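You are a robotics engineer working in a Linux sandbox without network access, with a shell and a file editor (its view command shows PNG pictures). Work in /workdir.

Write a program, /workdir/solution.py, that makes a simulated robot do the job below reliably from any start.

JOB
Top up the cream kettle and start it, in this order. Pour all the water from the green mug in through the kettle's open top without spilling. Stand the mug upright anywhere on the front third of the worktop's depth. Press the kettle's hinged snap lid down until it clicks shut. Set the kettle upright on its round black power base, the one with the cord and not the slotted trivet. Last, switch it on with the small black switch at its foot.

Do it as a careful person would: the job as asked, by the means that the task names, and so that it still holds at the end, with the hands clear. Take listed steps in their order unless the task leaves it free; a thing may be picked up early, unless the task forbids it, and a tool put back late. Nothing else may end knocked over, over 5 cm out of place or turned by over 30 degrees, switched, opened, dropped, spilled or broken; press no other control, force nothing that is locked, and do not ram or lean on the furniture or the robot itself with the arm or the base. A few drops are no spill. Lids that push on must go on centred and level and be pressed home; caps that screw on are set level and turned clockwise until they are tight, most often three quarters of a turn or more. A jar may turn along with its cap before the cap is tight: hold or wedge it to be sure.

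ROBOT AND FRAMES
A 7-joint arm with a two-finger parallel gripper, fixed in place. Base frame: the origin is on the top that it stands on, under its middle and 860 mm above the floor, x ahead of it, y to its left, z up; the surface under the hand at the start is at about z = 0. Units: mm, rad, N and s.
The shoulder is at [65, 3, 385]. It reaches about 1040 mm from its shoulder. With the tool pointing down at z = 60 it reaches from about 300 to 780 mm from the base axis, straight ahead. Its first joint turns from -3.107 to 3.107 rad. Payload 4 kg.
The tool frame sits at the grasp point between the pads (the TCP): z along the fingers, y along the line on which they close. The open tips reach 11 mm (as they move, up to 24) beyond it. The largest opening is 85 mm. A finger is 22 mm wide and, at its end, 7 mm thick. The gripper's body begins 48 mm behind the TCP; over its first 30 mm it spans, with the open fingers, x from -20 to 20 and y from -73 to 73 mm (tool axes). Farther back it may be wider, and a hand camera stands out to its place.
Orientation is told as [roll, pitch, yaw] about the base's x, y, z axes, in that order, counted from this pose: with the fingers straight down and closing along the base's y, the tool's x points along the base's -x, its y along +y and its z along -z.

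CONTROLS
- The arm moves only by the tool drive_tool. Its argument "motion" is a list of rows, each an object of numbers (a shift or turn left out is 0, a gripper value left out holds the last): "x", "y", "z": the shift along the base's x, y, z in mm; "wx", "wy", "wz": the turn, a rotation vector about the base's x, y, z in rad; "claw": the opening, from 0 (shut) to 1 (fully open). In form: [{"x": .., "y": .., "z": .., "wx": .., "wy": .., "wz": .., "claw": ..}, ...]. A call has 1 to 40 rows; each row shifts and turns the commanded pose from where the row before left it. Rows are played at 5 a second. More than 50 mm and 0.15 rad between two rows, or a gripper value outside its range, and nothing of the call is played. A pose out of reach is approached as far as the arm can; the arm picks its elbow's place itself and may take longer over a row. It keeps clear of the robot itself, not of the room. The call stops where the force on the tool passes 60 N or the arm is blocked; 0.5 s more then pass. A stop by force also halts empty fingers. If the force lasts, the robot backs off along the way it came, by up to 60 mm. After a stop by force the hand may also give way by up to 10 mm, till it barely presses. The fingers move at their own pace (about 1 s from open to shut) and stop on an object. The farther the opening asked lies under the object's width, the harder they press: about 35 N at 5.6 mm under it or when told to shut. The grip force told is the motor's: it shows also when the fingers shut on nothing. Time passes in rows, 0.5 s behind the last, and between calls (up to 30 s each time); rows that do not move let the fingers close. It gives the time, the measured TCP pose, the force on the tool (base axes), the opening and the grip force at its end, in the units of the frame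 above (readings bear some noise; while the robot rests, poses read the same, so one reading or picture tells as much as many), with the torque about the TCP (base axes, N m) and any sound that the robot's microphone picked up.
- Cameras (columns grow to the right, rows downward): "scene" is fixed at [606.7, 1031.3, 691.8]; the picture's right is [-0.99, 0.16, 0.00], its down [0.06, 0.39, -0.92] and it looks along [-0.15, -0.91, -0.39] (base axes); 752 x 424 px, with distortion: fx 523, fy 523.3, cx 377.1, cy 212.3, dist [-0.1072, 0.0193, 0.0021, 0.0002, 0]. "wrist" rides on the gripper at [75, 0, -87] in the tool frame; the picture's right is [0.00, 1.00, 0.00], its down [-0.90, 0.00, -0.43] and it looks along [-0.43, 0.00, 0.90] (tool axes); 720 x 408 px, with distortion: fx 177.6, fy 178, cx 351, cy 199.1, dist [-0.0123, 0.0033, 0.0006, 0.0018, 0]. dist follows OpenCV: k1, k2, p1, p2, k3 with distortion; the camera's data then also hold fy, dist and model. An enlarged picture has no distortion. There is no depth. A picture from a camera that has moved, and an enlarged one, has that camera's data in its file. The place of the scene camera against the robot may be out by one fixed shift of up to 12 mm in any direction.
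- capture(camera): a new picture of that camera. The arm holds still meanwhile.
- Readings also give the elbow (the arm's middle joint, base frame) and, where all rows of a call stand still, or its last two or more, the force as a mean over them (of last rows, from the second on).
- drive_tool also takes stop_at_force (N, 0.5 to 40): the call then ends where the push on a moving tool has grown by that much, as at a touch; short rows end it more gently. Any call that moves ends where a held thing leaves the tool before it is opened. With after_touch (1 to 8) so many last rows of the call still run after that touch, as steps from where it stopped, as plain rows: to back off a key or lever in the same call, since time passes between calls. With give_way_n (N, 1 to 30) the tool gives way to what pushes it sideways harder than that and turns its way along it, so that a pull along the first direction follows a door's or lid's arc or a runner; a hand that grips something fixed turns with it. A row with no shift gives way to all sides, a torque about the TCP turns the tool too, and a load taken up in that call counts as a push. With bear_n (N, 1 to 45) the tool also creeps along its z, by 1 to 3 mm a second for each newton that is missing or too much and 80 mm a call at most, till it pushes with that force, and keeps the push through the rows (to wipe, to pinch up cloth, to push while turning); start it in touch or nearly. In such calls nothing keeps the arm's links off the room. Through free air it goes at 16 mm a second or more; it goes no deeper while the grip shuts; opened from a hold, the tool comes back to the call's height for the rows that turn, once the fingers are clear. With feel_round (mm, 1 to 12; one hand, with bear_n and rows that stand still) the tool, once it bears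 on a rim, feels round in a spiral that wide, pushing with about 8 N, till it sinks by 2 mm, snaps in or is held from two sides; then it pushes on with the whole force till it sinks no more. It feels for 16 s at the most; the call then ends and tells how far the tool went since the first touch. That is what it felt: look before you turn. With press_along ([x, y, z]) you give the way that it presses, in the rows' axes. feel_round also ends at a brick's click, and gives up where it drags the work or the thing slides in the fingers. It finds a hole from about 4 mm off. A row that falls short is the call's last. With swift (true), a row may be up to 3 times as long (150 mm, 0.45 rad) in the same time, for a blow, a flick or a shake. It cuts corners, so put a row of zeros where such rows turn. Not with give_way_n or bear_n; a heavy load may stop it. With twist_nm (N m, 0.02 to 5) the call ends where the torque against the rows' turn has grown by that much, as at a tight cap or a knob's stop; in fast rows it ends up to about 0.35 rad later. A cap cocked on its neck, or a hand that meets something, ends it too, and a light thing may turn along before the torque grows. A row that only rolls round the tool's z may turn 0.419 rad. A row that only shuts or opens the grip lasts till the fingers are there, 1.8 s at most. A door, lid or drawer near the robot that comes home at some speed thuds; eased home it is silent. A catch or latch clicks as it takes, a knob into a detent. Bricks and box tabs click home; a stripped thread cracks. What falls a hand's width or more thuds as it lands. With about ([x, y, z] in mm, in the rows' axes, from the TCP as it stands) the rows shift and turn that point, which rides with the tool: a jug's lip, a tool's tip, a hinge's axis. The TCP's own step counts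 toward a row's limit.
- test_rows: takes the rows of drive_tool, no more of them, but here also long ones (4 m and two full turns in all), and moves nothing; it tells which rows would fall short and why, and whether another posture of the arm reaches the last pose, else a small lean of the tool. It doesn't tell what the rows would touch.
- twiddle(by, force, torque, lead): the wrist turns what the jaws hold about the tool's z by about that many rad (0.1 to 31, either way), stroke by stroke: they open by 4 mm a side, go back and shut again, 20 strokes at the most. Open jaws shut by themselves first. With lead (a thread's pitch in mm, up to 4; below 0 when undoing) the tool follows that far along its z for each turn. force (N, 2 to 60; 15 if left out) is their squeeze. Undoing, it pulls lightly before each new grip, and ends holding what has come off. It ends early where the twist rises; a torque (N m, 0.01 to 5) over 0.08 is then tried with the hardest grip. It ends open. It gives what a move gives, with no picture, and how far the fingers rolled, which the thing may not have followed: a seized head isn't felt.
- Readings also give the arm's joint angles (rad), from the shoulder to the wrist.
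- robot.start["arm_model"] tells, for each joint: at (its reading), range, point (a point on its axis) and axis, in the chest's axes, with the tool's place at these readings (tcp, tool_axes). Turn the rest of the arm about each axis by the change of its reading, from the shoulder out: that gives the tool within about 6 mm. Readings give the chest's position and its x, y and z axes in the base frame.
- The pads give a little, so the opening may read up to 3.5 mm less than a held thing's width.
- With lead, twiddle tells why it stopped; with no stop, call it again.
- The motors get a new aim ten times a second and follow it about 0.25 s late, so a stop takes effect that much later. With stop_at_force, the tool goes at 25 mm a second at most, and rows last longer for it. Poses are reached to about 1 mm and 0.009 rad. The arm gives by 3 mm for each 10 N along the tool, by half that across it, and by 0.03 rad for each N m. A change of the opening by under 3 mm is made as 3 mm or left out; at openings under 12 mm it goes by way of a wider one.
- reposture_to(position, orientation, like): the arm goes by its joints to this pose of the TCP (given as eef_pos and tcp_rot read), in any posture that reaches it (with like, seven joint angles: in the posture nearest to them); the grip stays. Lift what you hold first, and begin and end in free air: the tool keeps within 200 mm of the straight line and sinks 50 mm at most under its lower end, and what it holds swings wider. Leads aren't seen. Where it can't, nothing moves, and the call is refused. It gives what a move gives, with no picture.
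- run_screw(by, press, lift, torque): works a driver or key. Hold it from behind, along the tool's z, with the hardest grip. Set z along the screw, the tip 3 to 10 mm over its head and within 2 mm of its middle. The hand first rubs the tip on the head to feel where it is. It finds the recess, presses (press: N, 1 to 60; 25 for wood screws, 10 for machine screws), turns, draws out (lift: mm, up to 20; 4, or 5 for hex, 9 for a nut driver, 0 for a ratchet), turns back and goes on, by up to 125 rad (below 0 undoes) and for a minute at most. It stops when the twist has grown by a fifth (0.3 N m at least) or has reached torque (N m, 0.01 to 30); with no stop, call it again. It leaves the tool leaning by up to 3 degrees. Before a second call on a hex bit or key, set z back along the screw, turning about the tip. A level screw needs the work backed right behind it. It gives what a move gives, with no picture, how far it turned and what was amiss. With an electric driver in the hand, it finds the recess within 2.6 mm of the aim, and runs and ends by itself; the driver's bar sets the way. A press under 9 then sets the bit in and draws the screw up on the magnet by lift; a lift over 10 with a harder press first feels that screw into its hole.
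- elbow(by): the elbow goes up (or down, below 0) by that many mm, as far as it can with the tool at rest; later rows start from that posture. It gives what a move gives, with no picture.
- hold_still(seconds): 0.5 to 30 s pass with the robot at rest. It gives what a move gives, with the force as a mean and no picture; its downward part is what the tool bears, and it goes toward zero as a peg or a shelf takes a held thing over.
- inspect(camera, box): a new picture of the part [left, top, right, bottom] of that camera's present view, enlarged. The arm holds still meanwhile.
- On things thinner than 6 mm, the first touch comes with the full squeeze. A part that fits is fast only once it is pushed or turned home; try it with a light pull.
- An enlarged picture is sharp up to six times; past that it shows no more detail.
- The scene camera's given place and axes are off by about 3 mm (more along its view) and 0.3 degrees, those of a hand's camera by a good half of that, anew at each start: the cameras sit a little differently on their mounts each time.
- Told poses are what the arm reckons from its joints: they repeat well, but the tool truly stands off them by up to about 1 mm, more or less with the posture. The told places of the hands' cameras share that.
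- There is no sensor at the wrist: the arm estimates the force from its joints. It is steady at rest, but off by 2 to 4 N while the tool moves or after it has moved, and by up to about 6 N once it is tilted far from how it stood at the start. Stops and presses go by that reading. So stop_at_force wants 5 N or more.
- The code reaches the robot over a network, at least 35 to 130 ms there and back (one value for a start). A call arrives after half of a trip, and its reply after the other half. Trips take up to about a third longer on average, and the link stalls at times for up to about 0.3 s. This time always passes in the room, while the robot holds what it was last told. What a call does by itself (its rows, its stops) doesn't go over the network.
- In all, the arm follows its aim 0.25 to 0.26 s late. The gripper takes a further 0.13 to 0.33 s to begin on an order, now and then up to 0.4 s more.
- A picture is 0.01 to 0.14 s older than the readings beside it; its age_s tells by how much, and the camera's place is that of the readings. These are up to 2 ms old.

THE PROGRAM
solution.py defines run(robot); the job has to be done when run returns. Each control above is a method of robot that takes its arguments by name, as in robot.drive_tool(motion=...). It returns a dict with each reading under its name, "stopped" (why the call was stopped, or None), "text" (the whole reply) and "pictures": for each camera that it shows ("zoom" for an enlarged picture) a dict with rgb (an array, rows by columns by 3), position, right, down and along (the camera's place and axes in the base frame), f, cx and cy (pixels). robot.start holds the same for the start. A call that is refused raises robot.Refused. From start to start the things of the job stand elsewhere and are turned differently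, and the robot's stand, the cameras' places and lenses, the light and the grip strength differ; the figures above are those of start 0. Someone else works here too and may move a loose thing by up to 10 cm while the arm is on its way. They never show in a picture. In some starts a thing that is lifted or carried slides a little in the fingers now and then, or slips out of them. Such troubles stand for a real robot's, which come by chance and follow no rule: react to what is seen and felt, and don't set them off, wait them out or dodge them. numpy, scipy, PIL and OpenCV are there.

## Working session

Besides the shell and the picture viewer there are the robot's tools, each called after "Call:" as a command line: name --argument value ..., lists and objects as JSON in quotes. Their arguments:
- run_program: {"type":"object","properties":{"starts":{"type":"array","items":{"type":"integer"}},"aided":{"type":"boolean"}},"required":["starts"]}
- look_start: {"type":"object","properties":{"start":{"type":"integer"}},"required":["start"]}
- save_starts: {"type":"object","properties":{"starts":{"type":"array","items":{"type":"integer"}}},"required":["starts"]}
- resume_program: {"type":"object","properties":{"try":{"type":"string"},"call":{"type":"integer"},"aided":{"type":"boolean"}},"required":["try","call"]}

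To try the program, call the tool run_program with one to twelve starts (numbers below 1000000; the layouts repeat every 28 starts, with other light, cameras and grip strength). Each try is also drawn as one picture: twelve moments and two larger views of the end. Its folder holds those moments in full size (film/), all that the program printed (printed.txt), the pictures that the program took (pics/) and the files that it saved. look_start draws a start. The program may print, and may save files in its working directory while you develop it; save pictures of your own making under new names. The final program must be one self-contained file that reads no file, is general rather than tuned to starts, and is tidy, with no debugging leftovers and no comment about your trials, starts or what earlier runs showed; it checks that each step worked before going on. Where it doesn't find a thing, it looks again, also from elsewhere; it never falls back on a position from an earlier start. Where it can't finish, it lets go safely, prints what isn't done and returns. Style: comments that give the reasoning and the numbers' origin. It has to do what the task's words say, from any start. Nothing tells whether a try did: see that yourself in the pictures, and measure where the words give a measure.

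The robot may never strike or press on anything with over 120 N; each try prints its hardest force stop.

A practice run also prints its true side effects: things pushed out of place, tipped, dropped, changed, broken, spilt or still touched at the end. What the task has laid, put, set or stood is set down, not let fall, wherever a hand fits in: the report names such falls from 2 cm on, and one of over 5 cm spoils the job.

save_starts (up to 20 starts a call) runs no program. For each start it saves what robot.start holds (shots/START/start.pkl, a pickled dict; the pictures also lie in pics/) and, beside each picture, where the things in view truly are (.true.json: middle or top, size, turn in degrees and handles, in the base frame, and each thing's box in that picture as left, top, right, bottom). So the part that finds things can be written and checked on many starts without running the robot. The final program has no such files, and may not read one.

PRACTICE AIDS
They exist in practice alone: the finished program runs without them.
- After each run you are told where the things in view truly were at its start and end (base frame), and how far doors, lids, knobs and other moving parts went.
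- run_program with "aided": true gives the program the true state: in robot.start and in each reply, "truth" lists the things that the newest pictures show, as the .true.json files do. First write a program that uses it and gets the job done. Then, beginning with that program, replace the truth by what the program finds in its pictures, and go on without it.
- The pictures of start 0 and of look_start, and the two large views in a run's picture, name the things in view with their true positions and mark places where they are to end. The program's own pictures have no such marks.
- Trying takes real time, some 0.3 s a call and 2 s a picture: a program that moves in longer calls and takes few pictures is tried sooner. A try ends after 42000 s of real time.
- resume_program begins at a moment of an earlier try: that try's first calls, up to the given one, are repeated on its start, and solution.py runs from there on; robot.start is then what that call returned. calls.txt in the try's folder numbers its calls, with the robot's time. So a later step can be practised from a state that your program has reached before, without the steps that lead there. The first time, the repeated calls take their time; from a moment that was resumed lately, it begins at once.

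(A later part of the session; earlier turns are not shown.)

```bash
cd /workdir; ls src dev runs | head -120; wc -l src/*.py; cat src/a_head.py src/b_shapes.py
```

```text
dev:
__pycache__
e1.py
e2.py
e3.py
e4.py
exp_base.py
kin0.py
lib0.py
load.py
mk.sh
mont.py
par.json
pr.sh
stub.py
summ.py
t1.py
t10.py
t11.py
t12.py
t13.py
t14.py
t2.py
t3.py
t4.py
t5.py
t6.py
t7.py
t8.py
t9.py
tru.py
truth.py
x1.py
x2.py
x3.py
x_common.py

runs:
003_start3
004_start3
005_start14
006_start14
007_start20
008_start20
009_start11
009_start39
009_start67
011_start123
011_start151
011_start179
011_start207
011_start235
011_start95
013_start263
013_start291
013_start319
013_start347
013_start375
013_start403
016_start0
016_start3
017_start235
017_start3
017_start319
018_start3
018_start319

src:
a_head.py
b_shapes.py
c_arm.py
d_ways.py
e_hand.py
h_job.py
  140 src/a_head.py
  224 src/b_shapes.py
  216 src/c_arm.py
  295 src/d_ways.py
   69 src/e_hand.py
  342 src/h_job.py
 1286 total
"""Top up the kettle from the mug, shut its lid, set it on its base and switch it on.

The program finds the worktop's corner, the mug, the kettle and the base by fitting
their shapes to its pictures. For each step it lists many ways to do it, plays them
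through on a model of the arm and the room, and takes the one with the most room to
spare. It looks again just before each touch and checks each step after it.

Units are mm, rad and N. A pose is a 4 x 4 matrix in the base frame; most functions
take stacks of poses or points, so that many ways are weighed at once.
"""
from collections import namedtuple
from itertools import product

import cv2
import numpy as np
from scipy import ndimage
from scipy.sparse.csgraph import dijkstra
from scipy.spatial.transform import Rotation

EX, EY, UP = np.eye(3)
DEG = np.pi / 180
RANDOM = np.random.default_rng(0)


class Trouble(Exception):
    """A step can't go on as it was planned."""


# ---------------------------------------------------------------- poses

def unit(v):
    v = np.asarray(v, float)
    return v / np.maximum(np.linalg.norm(v, axis=-1, keepdims=True), 1e-12)


def times(amount, v):
    """Vectors v scaled by a stack of amounts."""
    return np.asarray(amount, float)[..., None] * v


def heading(angle):
    return times(np.cos(angle), EX) + times(np.sin(angle), EY)


def wrapped(angle):
    return (angle + np.pi) % (2 * np.pi) - np.pi


def turned(v):
    """The matrix of a rotation vector (Rodrigues)."""
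    v = np.asarray(v, float)
    half = np.linalg.norm(v, axis=-1)[..., None, None] / (2 * np.pi)
    k = np.cross(np.eye(3), v[..., None, :])
    return np.eye(3) + np.sinc(2 * half) * k + 0.5 * np.sinc(half) ** 2 * (k @ k)


def turn_vector(r):
    """The rotation vector of a matrix, for turns short of a half turn."""
    sine = (r - np.swapaxes(r, -1, -2))[..., [2, 0, 1], [1, 2, 0]] / 2
    cosine = (np.trace(r, axis1=-2, axis2=-1) - 1) / 2
    return times(np.arctan2(np.linalg.norm(sine, axis=-1), cosine), unit(sine))


def pose(place=(0, 0, 0), axes=np.eye(3)):
    place = np.asarray(place, float)
    t = np.zeros(np.broadcast_shapes(place.shape[:-1], axes.shape[:-2]) + (4, 4))
    t[..., :3, :3], t[..., :3, 3], t[..., 3, 3] = axes, place, 1
    return t


def place_of(t):
    return t[..., :3, 3]


def yaw_of(t):
    return np.arctan2(t[..., 1, 0], t[..., 0, 0])


def tilt_of(t):
    return np.arccos(np.clip(t[..., 2, 2], -1, 1))


def inverse(t):
    back = np.swapaxes(t[..., :3, :3], -1, -2)
    return pose(-(back @ t[..., :3, 3:])[..., 0], back)


def carried(t, points):
    """Points (..., n, 3) of a frame t, told in the frame that t is told in."""
    return points @ np.swapaxes(t[..., :3, :3], -1, -2) + t[..., None, :3, 3]


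def upright(place, yaw):
    return pose(place, turned(times(yaw, UP)))


def aimed(place, z, x):
    """A pose with its z along z and its x as near to x as can be."""
    z = unit(z)
    y = unit(np.cross(z, x))
    return pose(place, np.stack(np.broadcast_arrays(np.cross(y, z), y, z), -1))


def about(point, v):
    """The motion that turns by the rotation vector v about a point."""
    return pose(point, turned(v)) @ pose(-np.asarray(point, float))


def raised(t, by):
    return pose(times(by, UP)) @ t


def backed(t, by):
    """A tool pose drawn back along the fingers."""
    return t @ pose(times(by, -UP))


def gap_between(a, b):
    """The shift and the turn that lead from pose a to pose b."""
    return (place_of(b) - place_of(a),
            turn_vector(b[..., :3, :3] @ np.swapaxes(a[..., :3, :3], -1, -2)))


def part_way(a, b, share):
    shift, turn = gap_between(a, b)
    return pose(place_of(a) + times(share, shift), turned(times(share, turn)) @ a[..., :3, :3])


def chain(*keys, steps=1):
    """Stacks of key poses joined to paths (ways, poses, 4, 4), in straight steps."""
    keys = np.broadcast_arrays(*[k.reshape(-1, 4, 4) for k in keys])
    path = [part_way(a, b, (i + 1) / steps) for a, b in zip(keys, keys[1:]) for i in range(steps)]
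    return np.stack([keys[0]] + path, 1)


def choices(*options):
    """All combinations of the options, as one array for each."""
    return np.array(list(product(*options)), float).T


# ---------------------------------------------------------------- shapes
# The sizes of the things and the furniture were measured in enlarged pictures. A thing's
# frame is at the middle of its foot, with z up and x toward its handle.

MUG_RADIUS, MUG_HEIGHT = 39.0, 95.0
MUG_HANDLE = np.array([[38, 0, 78], [54, 0, 80], [67, 0, 71], [72, 0, 55], [68, 0, 37],
                       [55, 0, 25], [38, 0, 22]], float)  # the middle line of its loop
MUG_HANDLE_RADIUS = 5.5

KETTLE_HEIGHT, KETTLE_FOOT, KETTLE_RIM = 196.0, 78.0, 62.0  # height, radii
KETTLE_HANDLE = np.array([[60, 0, 179], [100, 0, 181], [117, 0, 174], [125, 0, 158],
                          [129, 0, 72], [123, 0, 52], [107, 0, 43], [73, 0, 36]], float)
KETTLE_HANDLE_RADIUS = 12.0
SPOUT = np.array([[-54, 0, 170], [-69, 0, 188]], float)
HINGE = np.array([61.5, 0, 199])
LID_OPEN, LID_AJAR = 82 * DEG, 3 * DEG  # standing open; lying on its catch
LID_RADIUS, LID_FRONT = 61.0, -46.0  # a disc with its front cut off for the spout
KNOB, KNOB_RADIUS = np.array([-13, 0, 230.0]), 13.0  # the middle of its top, lid shut
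SWITCH_YAW = -60 * DEG
SWITCH_PIVOT, SWITCH_TRAVEL = np.array([72, 0, 22.0]), 14 * DEG
PADDLE_MIDDLE, PADDLE_HALF = np.array([111.5, 0, 22]), np.array([14, 13, 4.0])
PRESS_POINT = np.array([115, 0, 26.0])

BASE_RADIUS, BASE_RIM, BASE_SEAT = 89.5, 23.0, 17.0  # radius, heights

# The room's frame is at the worktop's corner between its front edge and the side wall,
# with x along that edge toward the wall and y out to the front.
DEPTH = 750.0
CLUTTER, ROUND = 110.0, 35.0  # the height of the food behind the front third, and its rounding
FLAT = 18.0  # the height of the board and the trivet
FAR = 5000.0
ROOM_BOXES = np.array([
    [[20, -FAR, -FAR], [FAR, FAR, FAR]],  # side wall
    [[-FAR, -FAR, -FAR], [FAR, -755, FAR]],  # back wall
    [[-FAR, -FAR, 540], [-340, -570, 700]],  # shelf with what stands on it
    [[-490, -FAR, 410], [-450, -600, 560]],  # its bracket
    [[-325, -FAR, 20], [-270, -690, 190]],  # plug and hanging cord
    [[-65, 135, 195], [FAR, 700, 250]],  # towel rail
    [[-160, 220, 650], [FAR, 360, 890]],  # lamp
    [[-FAR, -FAR, 0], [-1050, -400, 280]],  # bottles
], float)
UNSEEN = np.array([[-450, -300, 0], [0, 0, 310.0]])  # kept clear of till the kettle is found
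STAND_BOXES = np.array([  # base frame
    [[-110, -135, 0], [135, 232, 102]],  # plate
    [[-102, 135, 0], [-22, 215, 760]],  # post
    [[-100, 120, 750], [25, 230, 910]],  # its head
], float)


def to_box(p, low, high):
    d = np.maximum(low - p, p - high)
    return np.linalg.norm(np.maximum(d, 0), axis=-1) + np.minimum(d.max(-1), 0)


def to_slab(side, z, low, high):
    """Distance to an upright solid, from the distance to its side and the height."""
    ends = np.maximum(low - z, z - high)
    return (np.hypot(np.maximum(side, 0), np.maximum(ends, 0))
            + np.minimum(np.maximum(side, ends), 0))


def to_line(p, corners):
    best = np.inf
    for a, b in zip(corners, corners[1:]):
        share = np.clip((p - a) @ (b - a) / ((b - a) @ (b - a)), 0, 1)
        best = np.minimum(best, np.linalg.norm(p - a - times(share, b - a), axis=-1))
    return best


def ring(radius, z, count, middle=(0, 0, 0)):
    return radius * heading(np.arange(count) * 2 * np.pi / count) + z * UP + middle


def balls(points, radius):
    points = np.asarray(points, float).reshape(-1, 3)
    return np.column_stack([points, np.full(len(points), radius)])


def kettle_radius(z):
    return np.interp(z, [20, KETTLE_HEIGHT - 6], [KETTLE_FOOT, KETTLE_RIM])


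def lid_frame(angle):
    return about(HINGE, times(angle, EY))


def switch_frame(angle=0.0):
    return upright((0, 0, 0), SWITCH_YAW) @ about(SWITCH_PIVOT, times(angle, EY))


def to_mug(p):
    body = to_slab(np.hypot(p[..., 0], p[..., 1]) - MUG_RADIUS, p[..., 2], 0, MUG_HEIGHT)
    return np.minimum(body, to_line(p, MUG_HANDLE) - MUG_HANDLE_RADIUS)


def to_lid(p, angle):
    p = carried(inverse(lid_frame(angle)), p)
    side = np.maximum(np.hypot(p[..., 0], p[..., 1]) - LID_RADIUS, LID_FRONT - p[..., 0])
    dome = KETTLE_HEIGHT + 7 + np.clip(-0.3 * side, 0, 12)
    knob = np.hypot(p[..., 0] - KNOB[0], p[..., 1]) - KNOB_RADIUS
    return np.minimum(to_slab(side, p[..., 2], KETTLE_HEIGHT, dome),
                      to_slab(knob, p[..., 2], KNOB[2] - 11, KNOB[2]))


def to_kettle_body(p):
    side = np.hypot(p[..., 0], p[..., 1]) - kettle_radius(p[..., 2])
    return np.minimum.reduce([to_slab(side, p[..., 2], 0, KETTLE_HEIGHT), to_line(p, SPOUT) - 9,
                              to_line(p, KETTLE_HANDLE) - KETTLE_HANDLE_RADIUS])


def to_switch(p):
    p = carried(inverse(switch_frame()), p)
    return to_box(p, PADDLE_MIDDLE - PADDLE_HALF, PADDLE_MIDDLE + PADDLE_HALF)


# Balls (x, y, z, radius) that stand for a thing while it is carried.
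MUG_BALLS = np.vstack([balls(ring(MUG_RADIUS - 5, z, 14), 5) for z in (4, 26, 48, 70, 91)]
                      + [balls(MUG_HANDLE, MUG_HANDLE_RADIUS)])
KETTLE_JUTS = np.vstack([  # handle and switch
    balls(KETTLE_HANDLE[1:-1], KETTLE_HANDLE_RADIUS),
    balls(carried(switch_frame(), PADDLE_MIDDLE + [[9, -9, 0], [9, 9, 0]]), 5)])
KETTLE_BALLS = np.vstack([balls(ring(kettle_radius(z) - 12, z, 12), 12) for z in (12, 100, 190)]
                         + [KETTLE_JUTS, balls(SPOUT, 9), balls(KNOB, 10)])

FULL_OPENING = 85.0
FINGER_WIDTH = 22.0


def knuckle(opening):
    """(y, z) of a finger's joint: it swings on a link of 57.5 mm about (13, -77.5)."""
    y = opening / 2 + 7.7
    return np.array([y, -77.5 + np.sqrt(57.5 ** 2 - (y - 13) ** 2)])


def tip_reach(opening):
    """How far the tips stand beyond the TCP: 11 mm when open, 24 mm when shut."""
    return knuckle(opening)[1] + 44.5


def finger_balls(opening):
    joint = knuckle(opening)
    outer = joint + [18, -6.5]
    swing = np.arcsin((knuckle(FULL_OPENING)[0] - 13) / 57.5) - np.arcsin((joint[0] - 13) / 57.5)
    crank = np.array([30.6, -83.5]) + 31.7 * np.array([np.cos(swing - 0.12), np.sin(swing - 0.12)])
    parts = [(np.linspace([opening / 2 + 4, joint[1] + 11], [opening / 2 + 4, joint[1] + 40.5], 4),
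              7, 4),  # pad
             ([joint + [1, 12], joint + [8, 2]], 6, 7),  # its back
             (np.linspace(joint, [13, -77.5], 4)[:3], 12.5, 7),  # inner link
             (np.linspace(outer, crank, 4), 7, 7)]  # outer link
    return np.vstack([balls([(sx * x, sy * y, z) for y, z in line], radius)
                      for line, x, radius in parts for sx in (-1, 1) for sy in (-1, 1)])


PALM_BALLS = np.vstack([
    balls([(x, y, -58) for x in (-9, 9) for y in (-15, 0, 15)], 10),
    balls([(0, y, -78) for y in (-18, 18)], 21),
    balls([(0, 0, z) for z in (-112, -140, -170, -200, -235)], 42),  # the wrist's barrel
    balls([(-38, y, z) for y in (-10, 10) for z in (-90, -113)], 18),  # the box on its back
    balls([(82, 0, -99)], 24), balls([(56, 0, -116)], 11),  # camera and stalk
    balls([(57, y, -148) for y in (-25, 0, 25)], 27)])  # the housing behind them


def hand_balls(opening):
    return np.vstack([finger_balls(opening), PALM_BALLS])


def least_gap(distance, frames, parts):
    """How near balls that ride on each of the frames come to a shape."""
    return (distance(carried(frames, parts[..., :3])) - parts[..., 3]).min(-1)


class World:
    """Where things are known to be, and how far points are from them."""

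    def __init__(self):
        self.room = self.mug = self.kettle = self.base = None
        self.lid = LID_OPEN
        self.tall = None  # a function: how far points are, sideways, from tall things near the base

    def but(self, **changes):
        other = World()
        other.__dict__.update(self.__dict__, **changes)
        return other

    def to_kettle(self, p, skip):
        d = to_kettle_body(p)
        if "lid" not in skip:
            d = np.minimum(d, to_lid(p, self.lid))
        return d if "switch" in skip else np.minimum(d, to_switch(p))

    def to_clutter(self, p):
        """All behind the front third counts as taken, but for what was seen to be low."""
        side = carried(inverse(self.room), p)[..., 1] + DEPTH / 3
        low = to_slab(side, p[..., 2], -FAR, FLAT)
        if self.tall is not None:
            side = np.maximum(side, self.tall(p))
        return np.minimum(low, to_slab(side + ROUND, p[..., 2], -FAR, CLUTTER - ROUND) - ROUND)

    def distance(self, points, skip=()):
        p = points.reshape(-1, 3)
        d = np.full(len(p), 150.0)  # farther than this is all the same

        def meet(near, shape):
            d[near] = np.minimum(d[near], shape(p[near]))

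        for boxes, at in ((STAND_BOXES, p), (ROOM_BOXES, carried(inverse(self.room), p))):
            for low, high in boxes:
                near = ((at > low - 150) & (at < high + 150)).all(-1)
                d[near] = np.minimum(d[near], to_box(at[near], low, high))
        if self.kettle is None:
            d = np.minimum(d, to_box(at, *UNSEEN))
        if "top" not in skip:
            d = np.minimum(d, to_slab(at[:, 1], p[:, 2], -FAR, 0))
        if "clutter" not in skip:
            meet(p[:, 2] < CLUTTER + 150, self.to_clutter)
        for name, shape, reach in (("mug", to_mug, 180),
                                   ("kettle", lambda q: self.to_kettle(q, skip), 280)):
            frame = getattr(self, name)
            if frame is not None and name not in skip:
                near = np.linalg.norm(p - place_of(frame) - 0.5 * reach * UP, axis=-1) < reach
                meet(near, lambda q: shape(carried(inverse(frame), q)))
        return d.reshape(points.shape[:-1])
```

```bash
cd /workdir; cat src/c_arm.py src/e_hand.py
```

```text
# ---------------------------------------------------------------- the arm and its plans

class Arm:
    """Kinematics from the arm's own model, for stacks of joint angles."""

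    def __init__(self, start):
        model = start["arm_model"]
        chest = pose(start["chest position"], np.array(start["chest axes"]).T)
        self.at, self.limits = np.array(model["at"]), np.array(model["range"])
        self.points = carried(chest, np.array(model["point"]))
        self.axes = unit(np.array(model["axis"]) @ chest[:3, :3].T)
        x, _, z = np.array(model["tool_axes"])
        self.tool = chest @ aimed(model["tcp"], z, x)
        self.shoulder = self.points[1]
        elbow, wrist = self.points[3], self.points[5]
        self.reach = np.linalg.norm(elbow - self.shoulder) + np.linalg.norm(wrist - elbow)
        self.wrist = carried(inverse(self.tool), wrist[None])

    def forward(self, q):
        """The tool's pose, and a point on each joint's axis with that axis."""
        turns = turned(times(q - self.at, self.axes))
        r, shift, points, axes = np.eye(3), np.zeros(q.shape[:-1] + (3,)), [], []
        for i in range(7):
            points.append(r @ self.points[i] + shift)
            r = r @ turns[..., i, :, :]
            axes.append(r @ self.axes[i])
            shift = points[-1] - r @ self.points[i]
        return pose(shift, r) @ self.tool, np.stack(points, -2), np.stack(axes, -2)

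    def solve(self, q, goal, rounds):
        """Steps of least joint motion toward a pose, which is how the arm itself moves.
        Gives the angles and whether they reach the pose."""
        for i in range(rounds + 1):
            tool, points, axes = self.forward(q)
            shift, turn = gap_between(tool, goal)
            miss = np.concatenate([shift / 1000, turn], -1)
            if i == rounds:
                return q, np.abs(miss).max(-1) < 0.002
            j = np.concatenate([np.cross(axes, place_of(tool)[..., None, :] - points) / 1000,
                                axes], -1)
            gram = np.swapaxes(j, -1, -2) @ j + 1e-5 * np.eye(6)
            step = (j @ np.linalg.solve(gram, miss[..., None]))[..., 0]
            step /= np.maximum(1, np.abs(step).max(-1, keepdims=True) / 0.5)
            q = np.clip(q + step, *self.limits.T)

    def postures(self, goals):
        """One posture for each goal, from a random elbow-up guess."""
        wrist = carried(goals, self.wrist)[:, 0] - self.shoulder
        swing = RANDOM.uniform(-1, 1, len(goals))
        q = np.array([0, 0.6, 0, 1.4, 0, 0.8, 0]) + RANDOM.uniform(-1, 1, (len(goals), 7)) * [
            0, 0.3, 0, 0.3, 2.0, 1.0, 2.6]
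        q[:, 0], q[:, 2] = np.arctan2(wrist[:, 1], wrist[:, 0]) + 0.7 * swing, 1.2 * swing
        q, reached = self.solve(q, goals, 20)
        return q, reached & (q[:, 1] > -0.3)  # not those that reach over the back

    def spare_angle(self, q):
        return np.minimum(q - self.limits[:, 0], self.limits[:, 1] - q).min(-1)

    def in_reach(self, tools):
        """A quick test by the wrist's distance; the folded elbow leaves it 245 mm out."""
        d = np.linalg.norm(carried(tools, self.wrist)[..., 0, :] - self.shoulder, axis=-1)
        return (d < self.reach - 8) & (d > 255)

    def clearance(self, q, world):
        """How near the links come to the room, and the hand to the links."""
        tool, points, _ = self.forward(q)
        shoulder, elbow, wrist = (points[..., i, None, :] for i in (1, 3, 5))
        upper = shoulder + times(np.linspace(0, 1, 6), elbow - shoulder)
        fore = elbow + times(np.linspace(0.2, 1, 5), wrist - elbow)
        # The links are 90 mm thick; the housings of their joints stand out sideways.
        radii = np.array([55, 58, 65, 70, 62, 55, 50, 52, 60])
        room = (world.distance(np.concatenate([upper[..., 2:, :], fore], -2)) - radii).min(-1)
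        column = self.shoulder - times([0, 80, 160, 240], UP)
        own = np.concatenate([upper[..., 1:4, :], np.broadcast_to(column, q.shape[:-1] + (4, 3))], -2)
        hand = carried(tool, np.array([[0, 0, 0], [0, 0, -70], [40, 0, -125], [0, 0, -220.0]]))
        apart = np.linalg.norm(hand[..., None, :] - own[..., None, :, :], axis=-1).min((-1, -2))
        return np.minimum(room, apart - 130)


# A stretch of a plan: paths of the tool (ways, poses, 4, 4), the fingers' opening, the
# clearance that it needs, what the hand may touch, and what it carries as (its balls, its
# pose in the tool's frame for each way, what it may touch).
Leg = namedtuple("Leg", "path opening margin touch load", defaults=(15.0, (), None))
Plan = namedtuple("Plan", "index paths posture cost")

ARM_MARGIN = 12.0
JOINT_MARGIN = 0.16  # nearer to a joint's end the arm leaves the path of least motion


def spare_room(arm, world, legs, strict=1.0):
    """For each way, the least clearance that hand and load have beyond each leg's margin.
    The legs' ends come first, since most ways fail there."""
    spare = np.where(np.all([arm.in_reach(leg.path).all(1) for leg in legs], 0), np.inf, -1)
    for part, leg in product((np.s_[-1:], np.s_[:-1]), legs[::-1]):
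        live = spare > 0
        path = leg.path[live, part]
        if not path.size:
            continue
        room = least_gap(lambda p: world.distance(p, leg.touch), path, hand_balls(leg.opening))
        if leg.load:
            parts, held, touch = leg.load
            path = path @ np.broadcast_to(held, (len(live), 4, 4))[live, None]
            room = np.minimum(room, least_gap(lambda p: world.distance(p, touch), path, parts))
        spare[live] = np.minimum(spare[live], room.min(-1) - strict * leg.margin)
    return spare


def arm_cost(arm, world, path, q):
    """Follows paths from the postures q. The cost grows as joints near their ends, as links
    near the room, and where joints must race; it is endless where a path can't be gone."""
    cost = np.full(len(q), np.inf)
    live, angles = np.arange(len(q)), q[:, None]
    for i in range(path.shape[1]):
        q, fine = arm.solve(angles[:, -1], path[live, i], 3)
        fine &= (arm.spare_angle(q) > JOINT_MARGIN) & (np.abs(q - angles[:, -1]).max(1) < 0.7)
        live, angles = live[fine], np.concatenate([angles, q[:, None]], 1)[fine]
        if not len(live):
            return cost
    joints = arm.spare_angle(angles).min(1)
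    race = np.abs(np.diff(angles, axis=1)).max((1, 2))
    room = arm.clearance(angles[:, 1:], world).min(1)
    cost[live] = np.where(room > ARM_MARGIN, 0, np.inf) + (
        2 * np.maximum(0.45 - joints, 0) + np.maximum(50 - room, 0) / 60
        + 2 * np.maximum(race - 0.4, 0))
    return cost


def best_way(arm, world, ways, posture=None, near=None, patience=16):
    """The cheapest way that hand and arm can go, or None. `ways` are their costs and a
    function that gives the legs of some of them. The way begins in the given posture, or
    else in the one that suits it best, with a small preference for those near to `near`."""
    cost, legs_of = ways
    order = np.argsort(cost + RANDOM.uniform(0, 0.05, len(cost)))[:np.isfinite(cost).sum()]
    # Once the arm is on a way, half the margins will do, since things have been measured anew.
    best, strict, roomy = (None, 1, 10) if posture is None else (None, 0.5, 18)
    while patience and len(order) and not (best and best.cost < cost[order[0]] + 0.2):
        pool, total = order[:0], np.zeros(0)
        while len(order) and len(pool) < 24:
            batch, order = order[:60], order[60:]
            room = spare_room(arm, world, legs_of(batch), strict)
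            pool = np.r_[pool, batch[room > 0]]
            total = np.r_[total, (cost[batch] + np.maximum(1 - room / roomy, 0) ** 2 * roomy / 25)[room > 0]]
        if not len(pool):
            break
        patience -= 1
        legs = legs_of(pool)
        path = np.concatenate([leg.path for leg in legs], 1)
        if posture is None:
            tried = np.repeat(np.arange(len(pool)), max(8, 200 // len(pool)))
            q, fine = arm.postures(path[tried, 0])
        else:
            tried = np.arange(len(pool))
            q, fine = arm.solve(np.tile(posture, (len(pool), 1)), path[:, 0], 6)
        tried, q = tried[fine], q[fine]
        total = total[tried] + arm_cost(arm, world, path[tried], q)
        if near is not None:
            total += 0.02 * np.abs(q - near).sum(1)
        if total.min(initial=np.inf) < (best.cost if best else np.inf):
            i = np.argmin(total)
            best = Plan(pool[tried[i]], [leg.path[tried[i]] for leg in legs], q[i], total[i])
    return best


def find_route(arm, world, start, goal, opening):
    """Postures from start to goal with straight, clear joint moves between them. The stops
    to choose from are retreats from both ends, postures with the hand in the free air ahead,
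    and random ones between those. A move is only checked once the shortest route wants it."""
    hand, ends = hand_balls(opening), np.array([start, goal])

    def room(q):
        return np.minimum(arm.clearance(q, world), least_gap(world.distance, arm.forward(q)[0], hand))

    def clear(a, b):
        q = np.linspace(a, b, 2 + int(np.abs(a - b).sum() / 0.04))
        # 30 mm to spare, but near the route's ends, which may be closer to things.
        need = (end_room[:, None] - 4 + 40 * np.abs(q - ends[:, None]).max(-1)).min(0)
        return (room(q) > np.minimum(need, 30)).all()

    end_room = room(ends)
    if clear(start, goal):
        return ends
    end, up, back = choices([0, 1], [0, 70, 150, 260, 380], [0, 60, 120])
    retreats = ends[end.astype(int)]
    retreats = arm.solve(retreats, raised(backed(arm.forward(retreats)[0], back), up), 8)[0]
    retreats = retreats[room(retreats) > end_room[end.astype(int)]]
    # With the upper arm upright, the first and third joints can unwind against each other.
    shoulders = [(start[0] + by, 0, start[2] + by) for by in (-0.9, 0, 0.9)]
    ahead = np.array([[*shoulder, 1.45, q[4], np.clip(q[5], -1.4, 1.4), q[6]]
                      for shoulder in shoulders + [(0, 0, 0), (-0.5, 0.3, 0), (0.5, 0.3, 0)]
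                      for q in (start, ends.mean(0), goal)])
    for spread in (0.2, 0.4, 0.7, 1.0):
        a, b = (group[RANDOM.integers(0, len(group), 400)]
                for group in (np.vstack([ends, retreats]), np.vstack([ends, ahead])))
        stops = a + RANDOM.uniform(0, 1, (400, 1)) * (b - a)
        stops += RANDOM.normal(size=stops.shape) * RANDOM.uniform(0, spread, (400, 1))
        stops = np.vstack([ahead, stops])
        fine = (arm.spare_angle(stops) > JOINT_MARGIN) & (room(stops) > 42)
        stops = np.vstack([ends, retreats, stops[fine][:80]])
        length = np.linalg.norm((stops[:, None] - stops) * [1, 1, 0.7, 0.8, 0.5, 0.6, 0.3], axis=-1)
        length = length ** 1.3 + 0.25
        passed = set()
        for _ in range(400):
            total, before = dijkstra(length, indices=0, return_predecessors=True)
            if np.isinf(total[1]):
                break
            route = [1]
            while route[0]:
                route.insert(0, before[route[0]])
            for i, j in zip(route, route[1:]):
                if (i, j) not in passed and not clear(stops[i], stops[j]):
                    length[i, j] = length[j, i] = np.inf
                    break
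                passed.add((i, j))
            else:
                return stops[route]
    raise Trouble("there is no clear route for the arm")
# ---------------------------------------------------------------- the robot's controls

FINGERS_DOWN = np.diag([-1.0, 1, -1])  # the tool's axes at roll, pitch and yaw 0
ROW_TIME, MOST_ROWS = 0.2, 40


class Hand:
    """Moves in terms of poses, and keeps the latest readings."""

    def __init__(self, robot):
        self.robot, self.arm, self.clicks = robot, Arm(robot.start), 0
        self.note(robot.start)

    def note(self, reply):
        turn = Rotation.from_euler("xyz", reply["tcp_rot"]).as_matrix()
        self.tool = pose(reply["eef_pos"], turn @ FINGERS_DOWN)
        self.q, self.width = np.array(reply["joint angles"]), reply["grip_width"]
        self.squeeze, self.stopped = reply["finger_force"], reply.get("stopped")
        self.clicks += str(reply.get("heard")).count("click")

    def wait(self, seconds=0.5):
        self.note(self.robot.hold_still(seconds=seconds))

    def open_to(self, width):
        self.note(self.robot.drive_tool(motion=[{"claw": width / FULL_OPENING}]))

    def glide(self, path, speed=150.0, swing=0.5, **options):
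        """Along the poses, at no more than these mm and rad a second, easing in and out.
        Rows count from the measured pose, which makes up for the arm's sag under a load.
        Tells whether the end was reached."""
        path = np.concatenate([self.tool[None], np.reshape(path, (-1, 4, 4))])
        shift, turn = (np.linalg.norm(v, axis=-1) for v in gap_between(path[:-1], path[1:]))
        due = np.r_[0, np.cumsum(np.maximum(shift / speed, turn / swing) / ROW_TIME + 1e-6)]
        calls = int(np.ceil(due[-1] / (MOST_ROWS - 3)))
        count = int(np.ceil(due[-1] / calls)) + 2
        ease = np.minimum(3, np.minimum(np.arange(count) + 1, count - np.arange(count)))
        for call in range(calls):
            at = np.interp((call + np.r_[0, np.cumsum(ease)] / ease.sum()) * due[-1] / calls,
                           due, np.arange(len(path)))
            before = np.minimum(at.astype(int), len(path) - 2)
            poses = part_way(path[before], path[before + 1], at - before)
            rows = np.concatenate(gap_between(poses[:-1], poses[1:]), 1).tolist()
            self.note(self.robot.drive_tool(
                motion=[dict(zip(("x", "y", "z", "wx", "wy", "wz"), row)) for row in rows], **options))
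            if self.stopped:
                return False
        return True

    def move(self, path, *pace, **options):
        """A glide on which nothing should be met."""
        goal = np.reshape(path, (-1, 4, 4))[-1]
        if not self.glide(path, *pace, **options):
            raise Trouble(f"a move was stopped: {self.stopped}")
        if np.linalg.norm(place_of(goal) - place_of(self.tool)) > 12:
            raise Trouble("a move fell short")

    def travel(self, world, posture, goal):
        """By the joints to a posture, in hops so short that the arm keeps to the route."""
        route = find_route(self.arm, world, self.q, posture, max(self.width, 0))
        for a, b in zip(route, route[1:]):
            for q in np.linspace(a, b, 2 + int(np.abs(b - a).max() / 0.6))[1:]:
                tool = self.arm.forward(q)[0]
                turn = Rotation.from_matrix(tool[:3, :3] @ FINGERS_DOWN).as_euler("xyz")
                self.note(self.robot.reposture_to(
                    position=place_of(tool).tolist(), orientation=turn.tolist(), like=q.tolist()))
                if self.stopped:
                    raise Trouble(f"the arm was stopped on its way: {self.stopped}")
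        if np.linalg.norm(place_of(goal) - place_of(self.tool)) > 2:
            self.move(goal)
```

```bash
cd /workdir; cat src/d_ways.py
```

```text
# ---------------------------------------------------------------- ways to do each step
# Each function gives the costs of many ways and a function that makes the legs of some.

STAND_OFF = 90.0  # the hand stops this far short of a thing and looks at it again
HOVER = 25.0  # a carried thing's last stop over the place where it is set down
OVER_LID, OVER_CLUTTER = 335.0, CLUTTER + 40  # carrying heights; the open lid's top is at 305
OPENING = {"mug": FULL_OPENING, "kettle": 46.0}  # 11 mm on each side of the kettle's handle
GRIP_WIDTH = {"mug": 2 * MUG_RADIUS, "kettle": 2 * KETTLE_HANDLE_RADIUS}
CAMERA = np.array([75, 0, -87.0])  # the wrist camera's place in the tool's frame


def slanted(turn, dip):
    """The direction with this heading that points down by this angle."""
    return times(np.cos(dip), heading(turn)) - times(np.sin(dip), UP)


def at_height(t, z):
    return raised(t, z - t[..., 2, 3])


def across(start, spot, swing, z, steps=9):
    """Paths of an upright thing at the height z to a spot, turning by swing on the way."""
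    share = np.linspace(0, 1, steps)
    places = place_of(start) + times(share, (spot - place_of(start))[..., None, :])
    return at_height(upright(places, yaw_of(start) + swing[:, None] * share), z)


def swings(start, yaw, long_way):
    """The turn from a pose's yaw to another yaw, the short or the long way round."""
    swing = wrapped(yaw - yaw_of(start))
    return swing - long_way * np.sign(swing) * 2 * np.pi


def taking(grip, name):
    """The legs on which the open hand comes to a grip along its fingers."""
    return [Leg(chain(backed(grip, STAND_OFF)), OPENING[name]),
            Leg(chain(backed(grip, STAND_OFF / 2), grip), OPENING[name], 6, (name,))]


def leaving(grip, name):
    return [Leg(chain(grip, backed(grip, STAND_OFF), steps=2), OPENING[name], 6, (name,))]


def holding(path, grip, name, margin=10.0, on=None):
    """The leg on which the hand carries a thing along a path of that thing."""
    load = (MUG_BALLS if name == "mug" else KETTLE_BALLS, inverse(grip), (name, on))
    return [Leg(path @ grip[..., None, :, :], GRIP_WIDTH[name] + 8 * (name == "kettle"), margin, (name,), load)]


def view_ways(points, steep):
    """Poses from which the wrist camera sees these points, the more `steep` the more from
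    right above. The fingers leave it free from 20 degrees over their line to 30 under it."""
    middle = points.mean(0) * [1, 1, 0]
    toward = np.arctan2(middle[1], middle[0])
    short, aside, z, dip, roll = choices([0, 70, 140, 220, 300], [-100, 0, 100], [430, 510, 590],
                                         np.arange(45, 91, 15) * DEG, np.array([0, 90, -90, 180]) * DEG)
    eyes = carried(upright(middle, toward), np.column_stack([-short, aside, z]))
    cameras = aimed(eyes, slanted(toward, dip), heading(toward) + UP) @ upright((0, 0, 0), roll)
    x, y, far = np.moveaxis(carried(inverse(cameras), points), -1, 0)
    seen = (np.abs(np.arctan2(x, far) + 5 * DEG) < 25 * DEG) & (np.abs(y) < 1.5 * far)
    cost = (3 * (1 - seen.mean(1)) + steep * np.hypot(short, aside) / z + z / 1000 + 0.05 * np.abs(roll)
            + RANDOM.uniform(0, 0.15, len(z)))
    return cost, lambda i: [Leg(chain(cameras[i] @ pose(-CAMERA)), FULL_OPENING, 45)]


def front_spots(world, away_from, apart):
    """Places along the middle of the front third, the better the farther from a thing."""
    x, y = choices(np.arange(-700, -160, 30), -DEPTH / 6 + np.array([-35, 0, 35]))
    spots = carried(world.room, np.column_stack([x, y, 0 * x]))
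    crowded = np.maximum(apart - np.linalg.norm(spots - place_of(away_from), axis=1), 0)
    return spots, crowded / 150 + np.abs(y + DEPTH / 6) / 200


def mug_grips(turn, dip, z, short):
    """Tool poses in the mug's frame across its middle, if the mug leaves room for them."""
    grips = backed(aimed(times(z, UP), slanted(turn, dip), heading(turn) + UP), short)
    handle = least_gap(lambda p: to_line(p, MUG_HANDLE), grips, finger_balls(80)) - MUG_HANDLE_RADIUS
    return grips[np.minimum(least_gap(to_mug, grips, PALM_BALLS), handle) > 4.5]


# To pour, the hand comes almost level with the mug's handle beyond the fingertips. It holds
# the mug at half its height, 5 mm short of its axis so that the palm clears the rim.
# Where there is no room for that, it comes more steeply and has to hold it higher.
POUR_GRIPS = np.concatenate([
    mug_grips(*choices(np.arange(-50, 51, 10) * DEG, np.array([14, 22]) * DEG, [48], [5])),
    mug_grips(*choices(np.r_[-50:51:20, 150:211:20] * DEG, np.array([36, 52]) * DEG, [64], [5]))])
TOP_GRIPS = mug_grips(*choices(np.r_[-45:46:15, 135:226:15] * DEG, np.array([55, 70, 85]) * DEG, [66], [0]))

# The lip's height over the kettle's rim at each tilt, so that the mug's wall and foot clear
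# the rim by 15 mm. Water first runs back along the wall, so the lip starts past the middle.
POUR_TILT = np.array([0, 15, 30, 45, 60, 75, 90, 102, 114]) * DEG
POUR_HEIGHT = np.array([122, 118, 106, 88, 66, 44, 26, 20, 20])
POUR_AHEAD = np.array([10, 10, 12, 14, 14, 12, 7, 1, -5])


def pouring(middle, lip, toward):
    """The mug's poses as it tilts over the point of its rim at the angle `lip`."""
    middle, lip, toward = (np.asarray(v)[:, None] for v in (middle, lip, toward))
    where = middle + times(POUR_AHEAD, heading(toward)) + times(POUR_HEIGHT, UP)
    tilt = turned(times(POUR_TILT, heading(toward + np.pi / 2)))
    return (pose(where, tilt) @ upright((0, 0, 0), toward - lip)
            @ pose(-MUG_RADIUS * heading(lip) - MUG_HEIGHT * UP))


def pour_ways(world, mug, held=None):
    """From the mug's pose to the end of the pour. The open lid often forces the mug higher.
    Water that meets a finger or the handle is thrown about, so the lip keeps from both."""
    grips = POUR_GRIPS if held is None else held[None]
    which, aside, toward, extra, shy = choices(
        range(len(grips)), np.arange(-52.5, 53, 15) * DEG, np.arange(0, 360, 10) * DEG,
        [5, 35, 65, 100, 115], [0, 8])
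    which = which.astype(int)
    lip = wrapped(np.arctan2(grips[which, 1, 2], grips[which, 0, 2]) + aside)
    swing = swings(mug, toward - lip, 0)
    cost = (extra / 110 + shy / 40 + 0.6 * (aside / (60 * DEG)) ** 4 + 0.1 * np.abs(swing)
            + np.maximum(60 - np.abs(lip) / DEG, 0) / 50 + 0.5 * (grips[which, 2, 2] < -0.5))
    middle = carried(world.kettle, times(-shy, EX) + times(KETTLE_HEIGHT + extra, UP))

    def legs(i):
        grip, pour = grips[which[i]], pouring(middle[i], lip[i], toward[i])
        over = across(mug, place_of(pour[:, 0]), swing[i], OVER_LID)
        lift = taking(mug @ grip, "mug") + holding(
            chain(raised(mug, HOVER), over[:, 0], steps=4), grip, "mug")
        return (lift if held is None else []) + holding(over, grip, "mug") + holding(
            np.concatenate([chain(over[:, -1], pour[:, 0], steps=2), pour[:, 1:]], 1), grip, "mug", 12)

    return np.where(np.abs(lip) > 39 * DEG, cost, np.inf), legs


def down_ways(world, name, thing, held, here):
    """From a thing's pose in the air to a place on the front third, and off it. The place is
    well away from the other thing, or, with `here`, right below if that is free."""
    spots, cost = front_spots(world, world.kettle if name == "mug" else world.mug, 380)
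    if here and -DEPTH / 3 + 45 < place_of(inverse(world.room) @ thing)[1] < -45:
        spots, cost = np.vstack([spots, place_of(thing)]), np.r_[cost + 1, 0]
    which, swing = choices(range(len(spots)), np.arange(-165, 166, 15) * DEG)
    which = which.astype(int)

    def legs(i):
        over = across(thing, spots[which[i]], swing[i], max(thing[2, 3], HOVER))
        down = chain(over[:, -1], at_height(over[:, -1], HOVER), steps=4)
        return (holding(over, held, name, 5) + holding(down, held, name, 5)
                + leaving(at_height(over[:, -1], 0) @ held, name))

    return cost[which] + 0.08 * np.abs(swing), legs


def shift_ways(world, name, goal):
    """To stand the mug or the kettle at a goal from where it can be taken for its step.
    The mug is lifted from above; the kettle is drawn over the worktop."""
    thing = getattr(world, name)
    grips, costs, z = ((TOP_GRIPS, 1 + TOP_GRIPS[:, 2, 2], HOVER) if name == "mug"
                       else (DRAW_GRIPS, DRAW_COSTS, 0))
    which, long_way = choices(range(len(grips)), [0, 1]).astype(int)
    grip, swing = grips[which], swings(thing, yaw_of(goal), long_way)

    def legs(i):
        path = across(thing, place_of(goal), swing[i], z, 13)
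        return (taking(thing @ grip[i], name) + holding(path[:, 1:], grip[i], name, 5, "top")
                + leaving(goal @ grip[i], name))

    return np.where(np.abs(swing) < 230 * DEG, costs[which] + 0.2 * np.abs(swing), np.inf), legs


def pointing(lean, toward, roll):
    """Poses of the shut hand, leaning to point toward a heading, that have the lowest part of
    the fingertips at the origin: the middle of their end, of an edge, or a corner."""
    tools = aimed((0, 0, 0), slanted(toward, np.pi / 2 - lean), heading(toward) + UP) @ upright((0, 0, 0), roll)
    corners = carried(tools, np.array([[x, y, tip_reach(0)] for x in (-10, 10) for y in (-6, 6)]))
    weight = np.exp(-corners[..., 2:] / 1.5)
    lowest = (weight * corners).sum(1) / weight.sum(1)
    lowest[:, 2] = corners[..., 2].min(1)
    return pose(-lowest) @ tools


def pressing(spot, hands, touch):
    """The legs on which the fingertips come to a spot and straight down on it."""
    on = pose(spot) @ hands
    return [Leg(chain(backed(raised(on, 20), STAND_OFF)), 0), Leg(chain(raised(on, 20)), 0, 7),
            Leg(chain(raised(on, -4)), 0, 4, (touch,))]


def lid_ways(world):
    """The fingertips sweep the open lid over by its knob; a lid that lies on its catch they
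    press straight down on its knob, since a push from the side would slide the kettle."""
    lean, toward, roll = choices(np.array([6, 18, 30, 42, 54]) * DEG, np.arange(0, 360, 20) * DEG,
                                 np.array([0, 90, -90]) * DEG)
    hands = pointing(lean, toward, roll)
    knob = carried(lid_frame(world.lid), KNOB[None])[0]
    behind, swept, knob = carried(world.kettle, knob + np.array([[42, 0, -4], [-50, 0, -4], [0, 0, 0]]))

    def legs(i):
        if world.lid < LID_OPEN / 2:
            return pressing(knob, hands[i], "lid")
        start = pose(behind) @ hands[i]
        return [Leg(chain(backed(start, STAND_OFF)), 0), Leg(chain(start), 0, 10),
                Leg(chain(pose(swept) @ hands[i]), 0, 10, ("lid",))]

    return lean ** 2 + 0.15 * np.abs(roll), legs


def switch_ways(world):
    """The hand leans in from outside, so that it clears the kettle's body and handle."""
    lean, aside, roll = choices(np.array([12, 24, 36]) * DEG, np.arange(-60, 61, 30) * DEG,
                                np.array([0, 90, -90, 180]) * DEG)
    paddle = world.kettle @ switch_frame()
    hands = pointing(lean, yaw_of(paddle) + np.pi + aside, roll)
    return (lean ** 2 + 0.1 * np.abs(aside) + 0.15 * np.abs(roll),
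            lambda i: pressing(carried(paddle, PRESS_POINT[None])[0], hands[i], "switch"))


def draw_grips():
    """Tool poses in the kettle's frame that pinch the top bar of its handle from above, and
    their costs; for a handle that is out of reach, also some that pinch the knob."""
    dip, side = choices(np.arange(75, 126, 10) * DEG, [-1, 1])
    bar = aimed([98, 0, 184], slanted(0 * dip, dip), times(side, EX))
    turn, dip = choices(np.arange(0, 360, 30) * DEG, np.array([55, 70]) * DEG)
    knob = backed(aimed(KNOB - 6 * UP, slanted(turn, dip), UP), tip_reach(2 * KNOB_RADIUS) - 3)
    grips = np.concatenate([bar, knob])
    lid = least_gap(lambda p: to_lid(p, 0), grips, PALM_BALLS)
    return grips[lid > 8], (1 + grips[:, 2, 2] + 1.5 * (np.arange(len(grips)) >= len(bar)))[lid > 8]


def wrench_grips():
    """Tool poses in the kettle's frame with one finger inside the upright bar of the handle
    and one outside it. Pads on the bar's sides would let the 1.5 kg swing down between them;
    for the same reason the fingers lie square to the handle's plane. They dip but little,
    since a steep hand would bear the bar on its very tips."""
    side, dip = choices([-1, 1], np.array([12, 21, 30]) * DEG)
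    return backed(aimed([126, 0, 124], slanted(side * 90 * DEG, dip), UP), -5)


def wedged(grips, angle):
    """Such grips, rolled so far that the pads' edges wedge the bar and bear the kettle level."""
    return grips @ upright((0, 0, 0), angle * np.sign(grips[..., 1, 2]))


def wedge_at(width):
    """That angle, from how far the bar has prised the pads apart."""
    angles = np.linspace(0, 50 * DEG, 26)
    return np.interp(width, GRIP_WIDTH["kettle"] / np.cos(angles) + FINGER_WIDTH * np.tan(angles), angles)


(DRAW_GRIPS, DRAW_COSTS), WRENCH_GRIPS = draw_grips(), wrench_grips()
BASE_YAWS = np.arange(0, 360, 5) * DEG


def base_yaw_costs(arm, world):
    """How well the kettle's handle and switch are clear, and the switch can be pressed, for
    each turn of the kettle on its base."""
    costs = []
    for yaw in BASE_YAWS:
        there = world.but(kettle=upright(place_of(world.base) + BASE_SEAT * UP, yaw), lid=0)
        room = least_gap(lambda p: there.distance(p, ("kettle",)), there.kettle, KETTLE_JUTS)
        cost, legs = switch_ways(there)
        press = spare_room(arm, there, legs(np.arange(len(cost)))) if room > 5 else np.zeros(1)
        costs.append(2 / (1 + (press > 0).sum()) + 4 / room if (press > 0).any() else np.inf)
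    return np.array(costs)


def kettle_ways(world, yaw_costs, kettle, grips, holds, taken=False):
    """From the kettle's pose to the base, and off its handle. `grips` are the hand's poses
    on the standing kettle, `holds` those on the hanging one."""
    which, yaw, long_way = choices(range(len(grips)), range(len(BASE_YAWS)), [0, 1]).astype(int)
    swing = swings(kettle, BASE_YAWS[yaw], long_way)
    dip = -np.arcsin(grips[which, 2, 2])
    cost = yaw_costs[yaw] + 0.1 * np.abs(swing) + 2 * np.maximum(dip - 21 * DEG, 0)

    def legs(i):
        grip, hold = grips[which[i]], holds[which[i]]
        over = across(kettle, place_of(world.base), swing[i], OVER_CLUTTER, 13)
        seated = at_height(over[:, -1], BASE_SEAT)
        lift = taking(kettle @ grip, "kettle") + holding(
            chain(raised(kettle, HOVER), over[:, 0], steps=2), hold, "kettle", 6)
        down = holding(chain(raised(seated, 2 * HOVER), seated), hold, "kettle", 6)[0]._replace(load=None)
        return (([] if taken else lift) + holding(over, hold, "kettle", 6) + [down]
                + leaving(seated @ grip, "kettle"))

    return np.where(np.abs(swing) < 260 * DEG, cost, np.inf), legs


def goals(world, name):
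    """Where to stand a thing that can't be taken where it is, the likeliest first. The hand
    has most room for the mug from the open front, and for the kettle with its handle toward
    the front or the back."""
    thing, other = (world.mug, world.kettle) if name == "mug" else (world.kettle, world.mug)
    spots, cost = front_spots(world, other, 330)
    cost += np.linalg.norm(spots - place_of(thing), axis=1) / 300
    out = np.linalg.norm(spots[:, :2] - [60, 0], axis=1)
    cost += np.maximum(np.abs(out - (330 if name == "mug" else 560)) - 40, 0) / 80
    which, yaw = choices(range(len(spots)), np.array(
        [-130, -90, -50] if name == "mug" else [-150, -120, -60, -30, 0, 160, 185]) * DEG + yaw_of(world.room))
    cost = cost[which.astype(int)] + 0.25 * np.abs(swings(thing, yaw, 0))
    order = np.argsort(cost + RANDOM.uniform(0, 0.4, len(cost)))[:30]
    return upright(spots[which[order].astype(int)], yaw[order])
```

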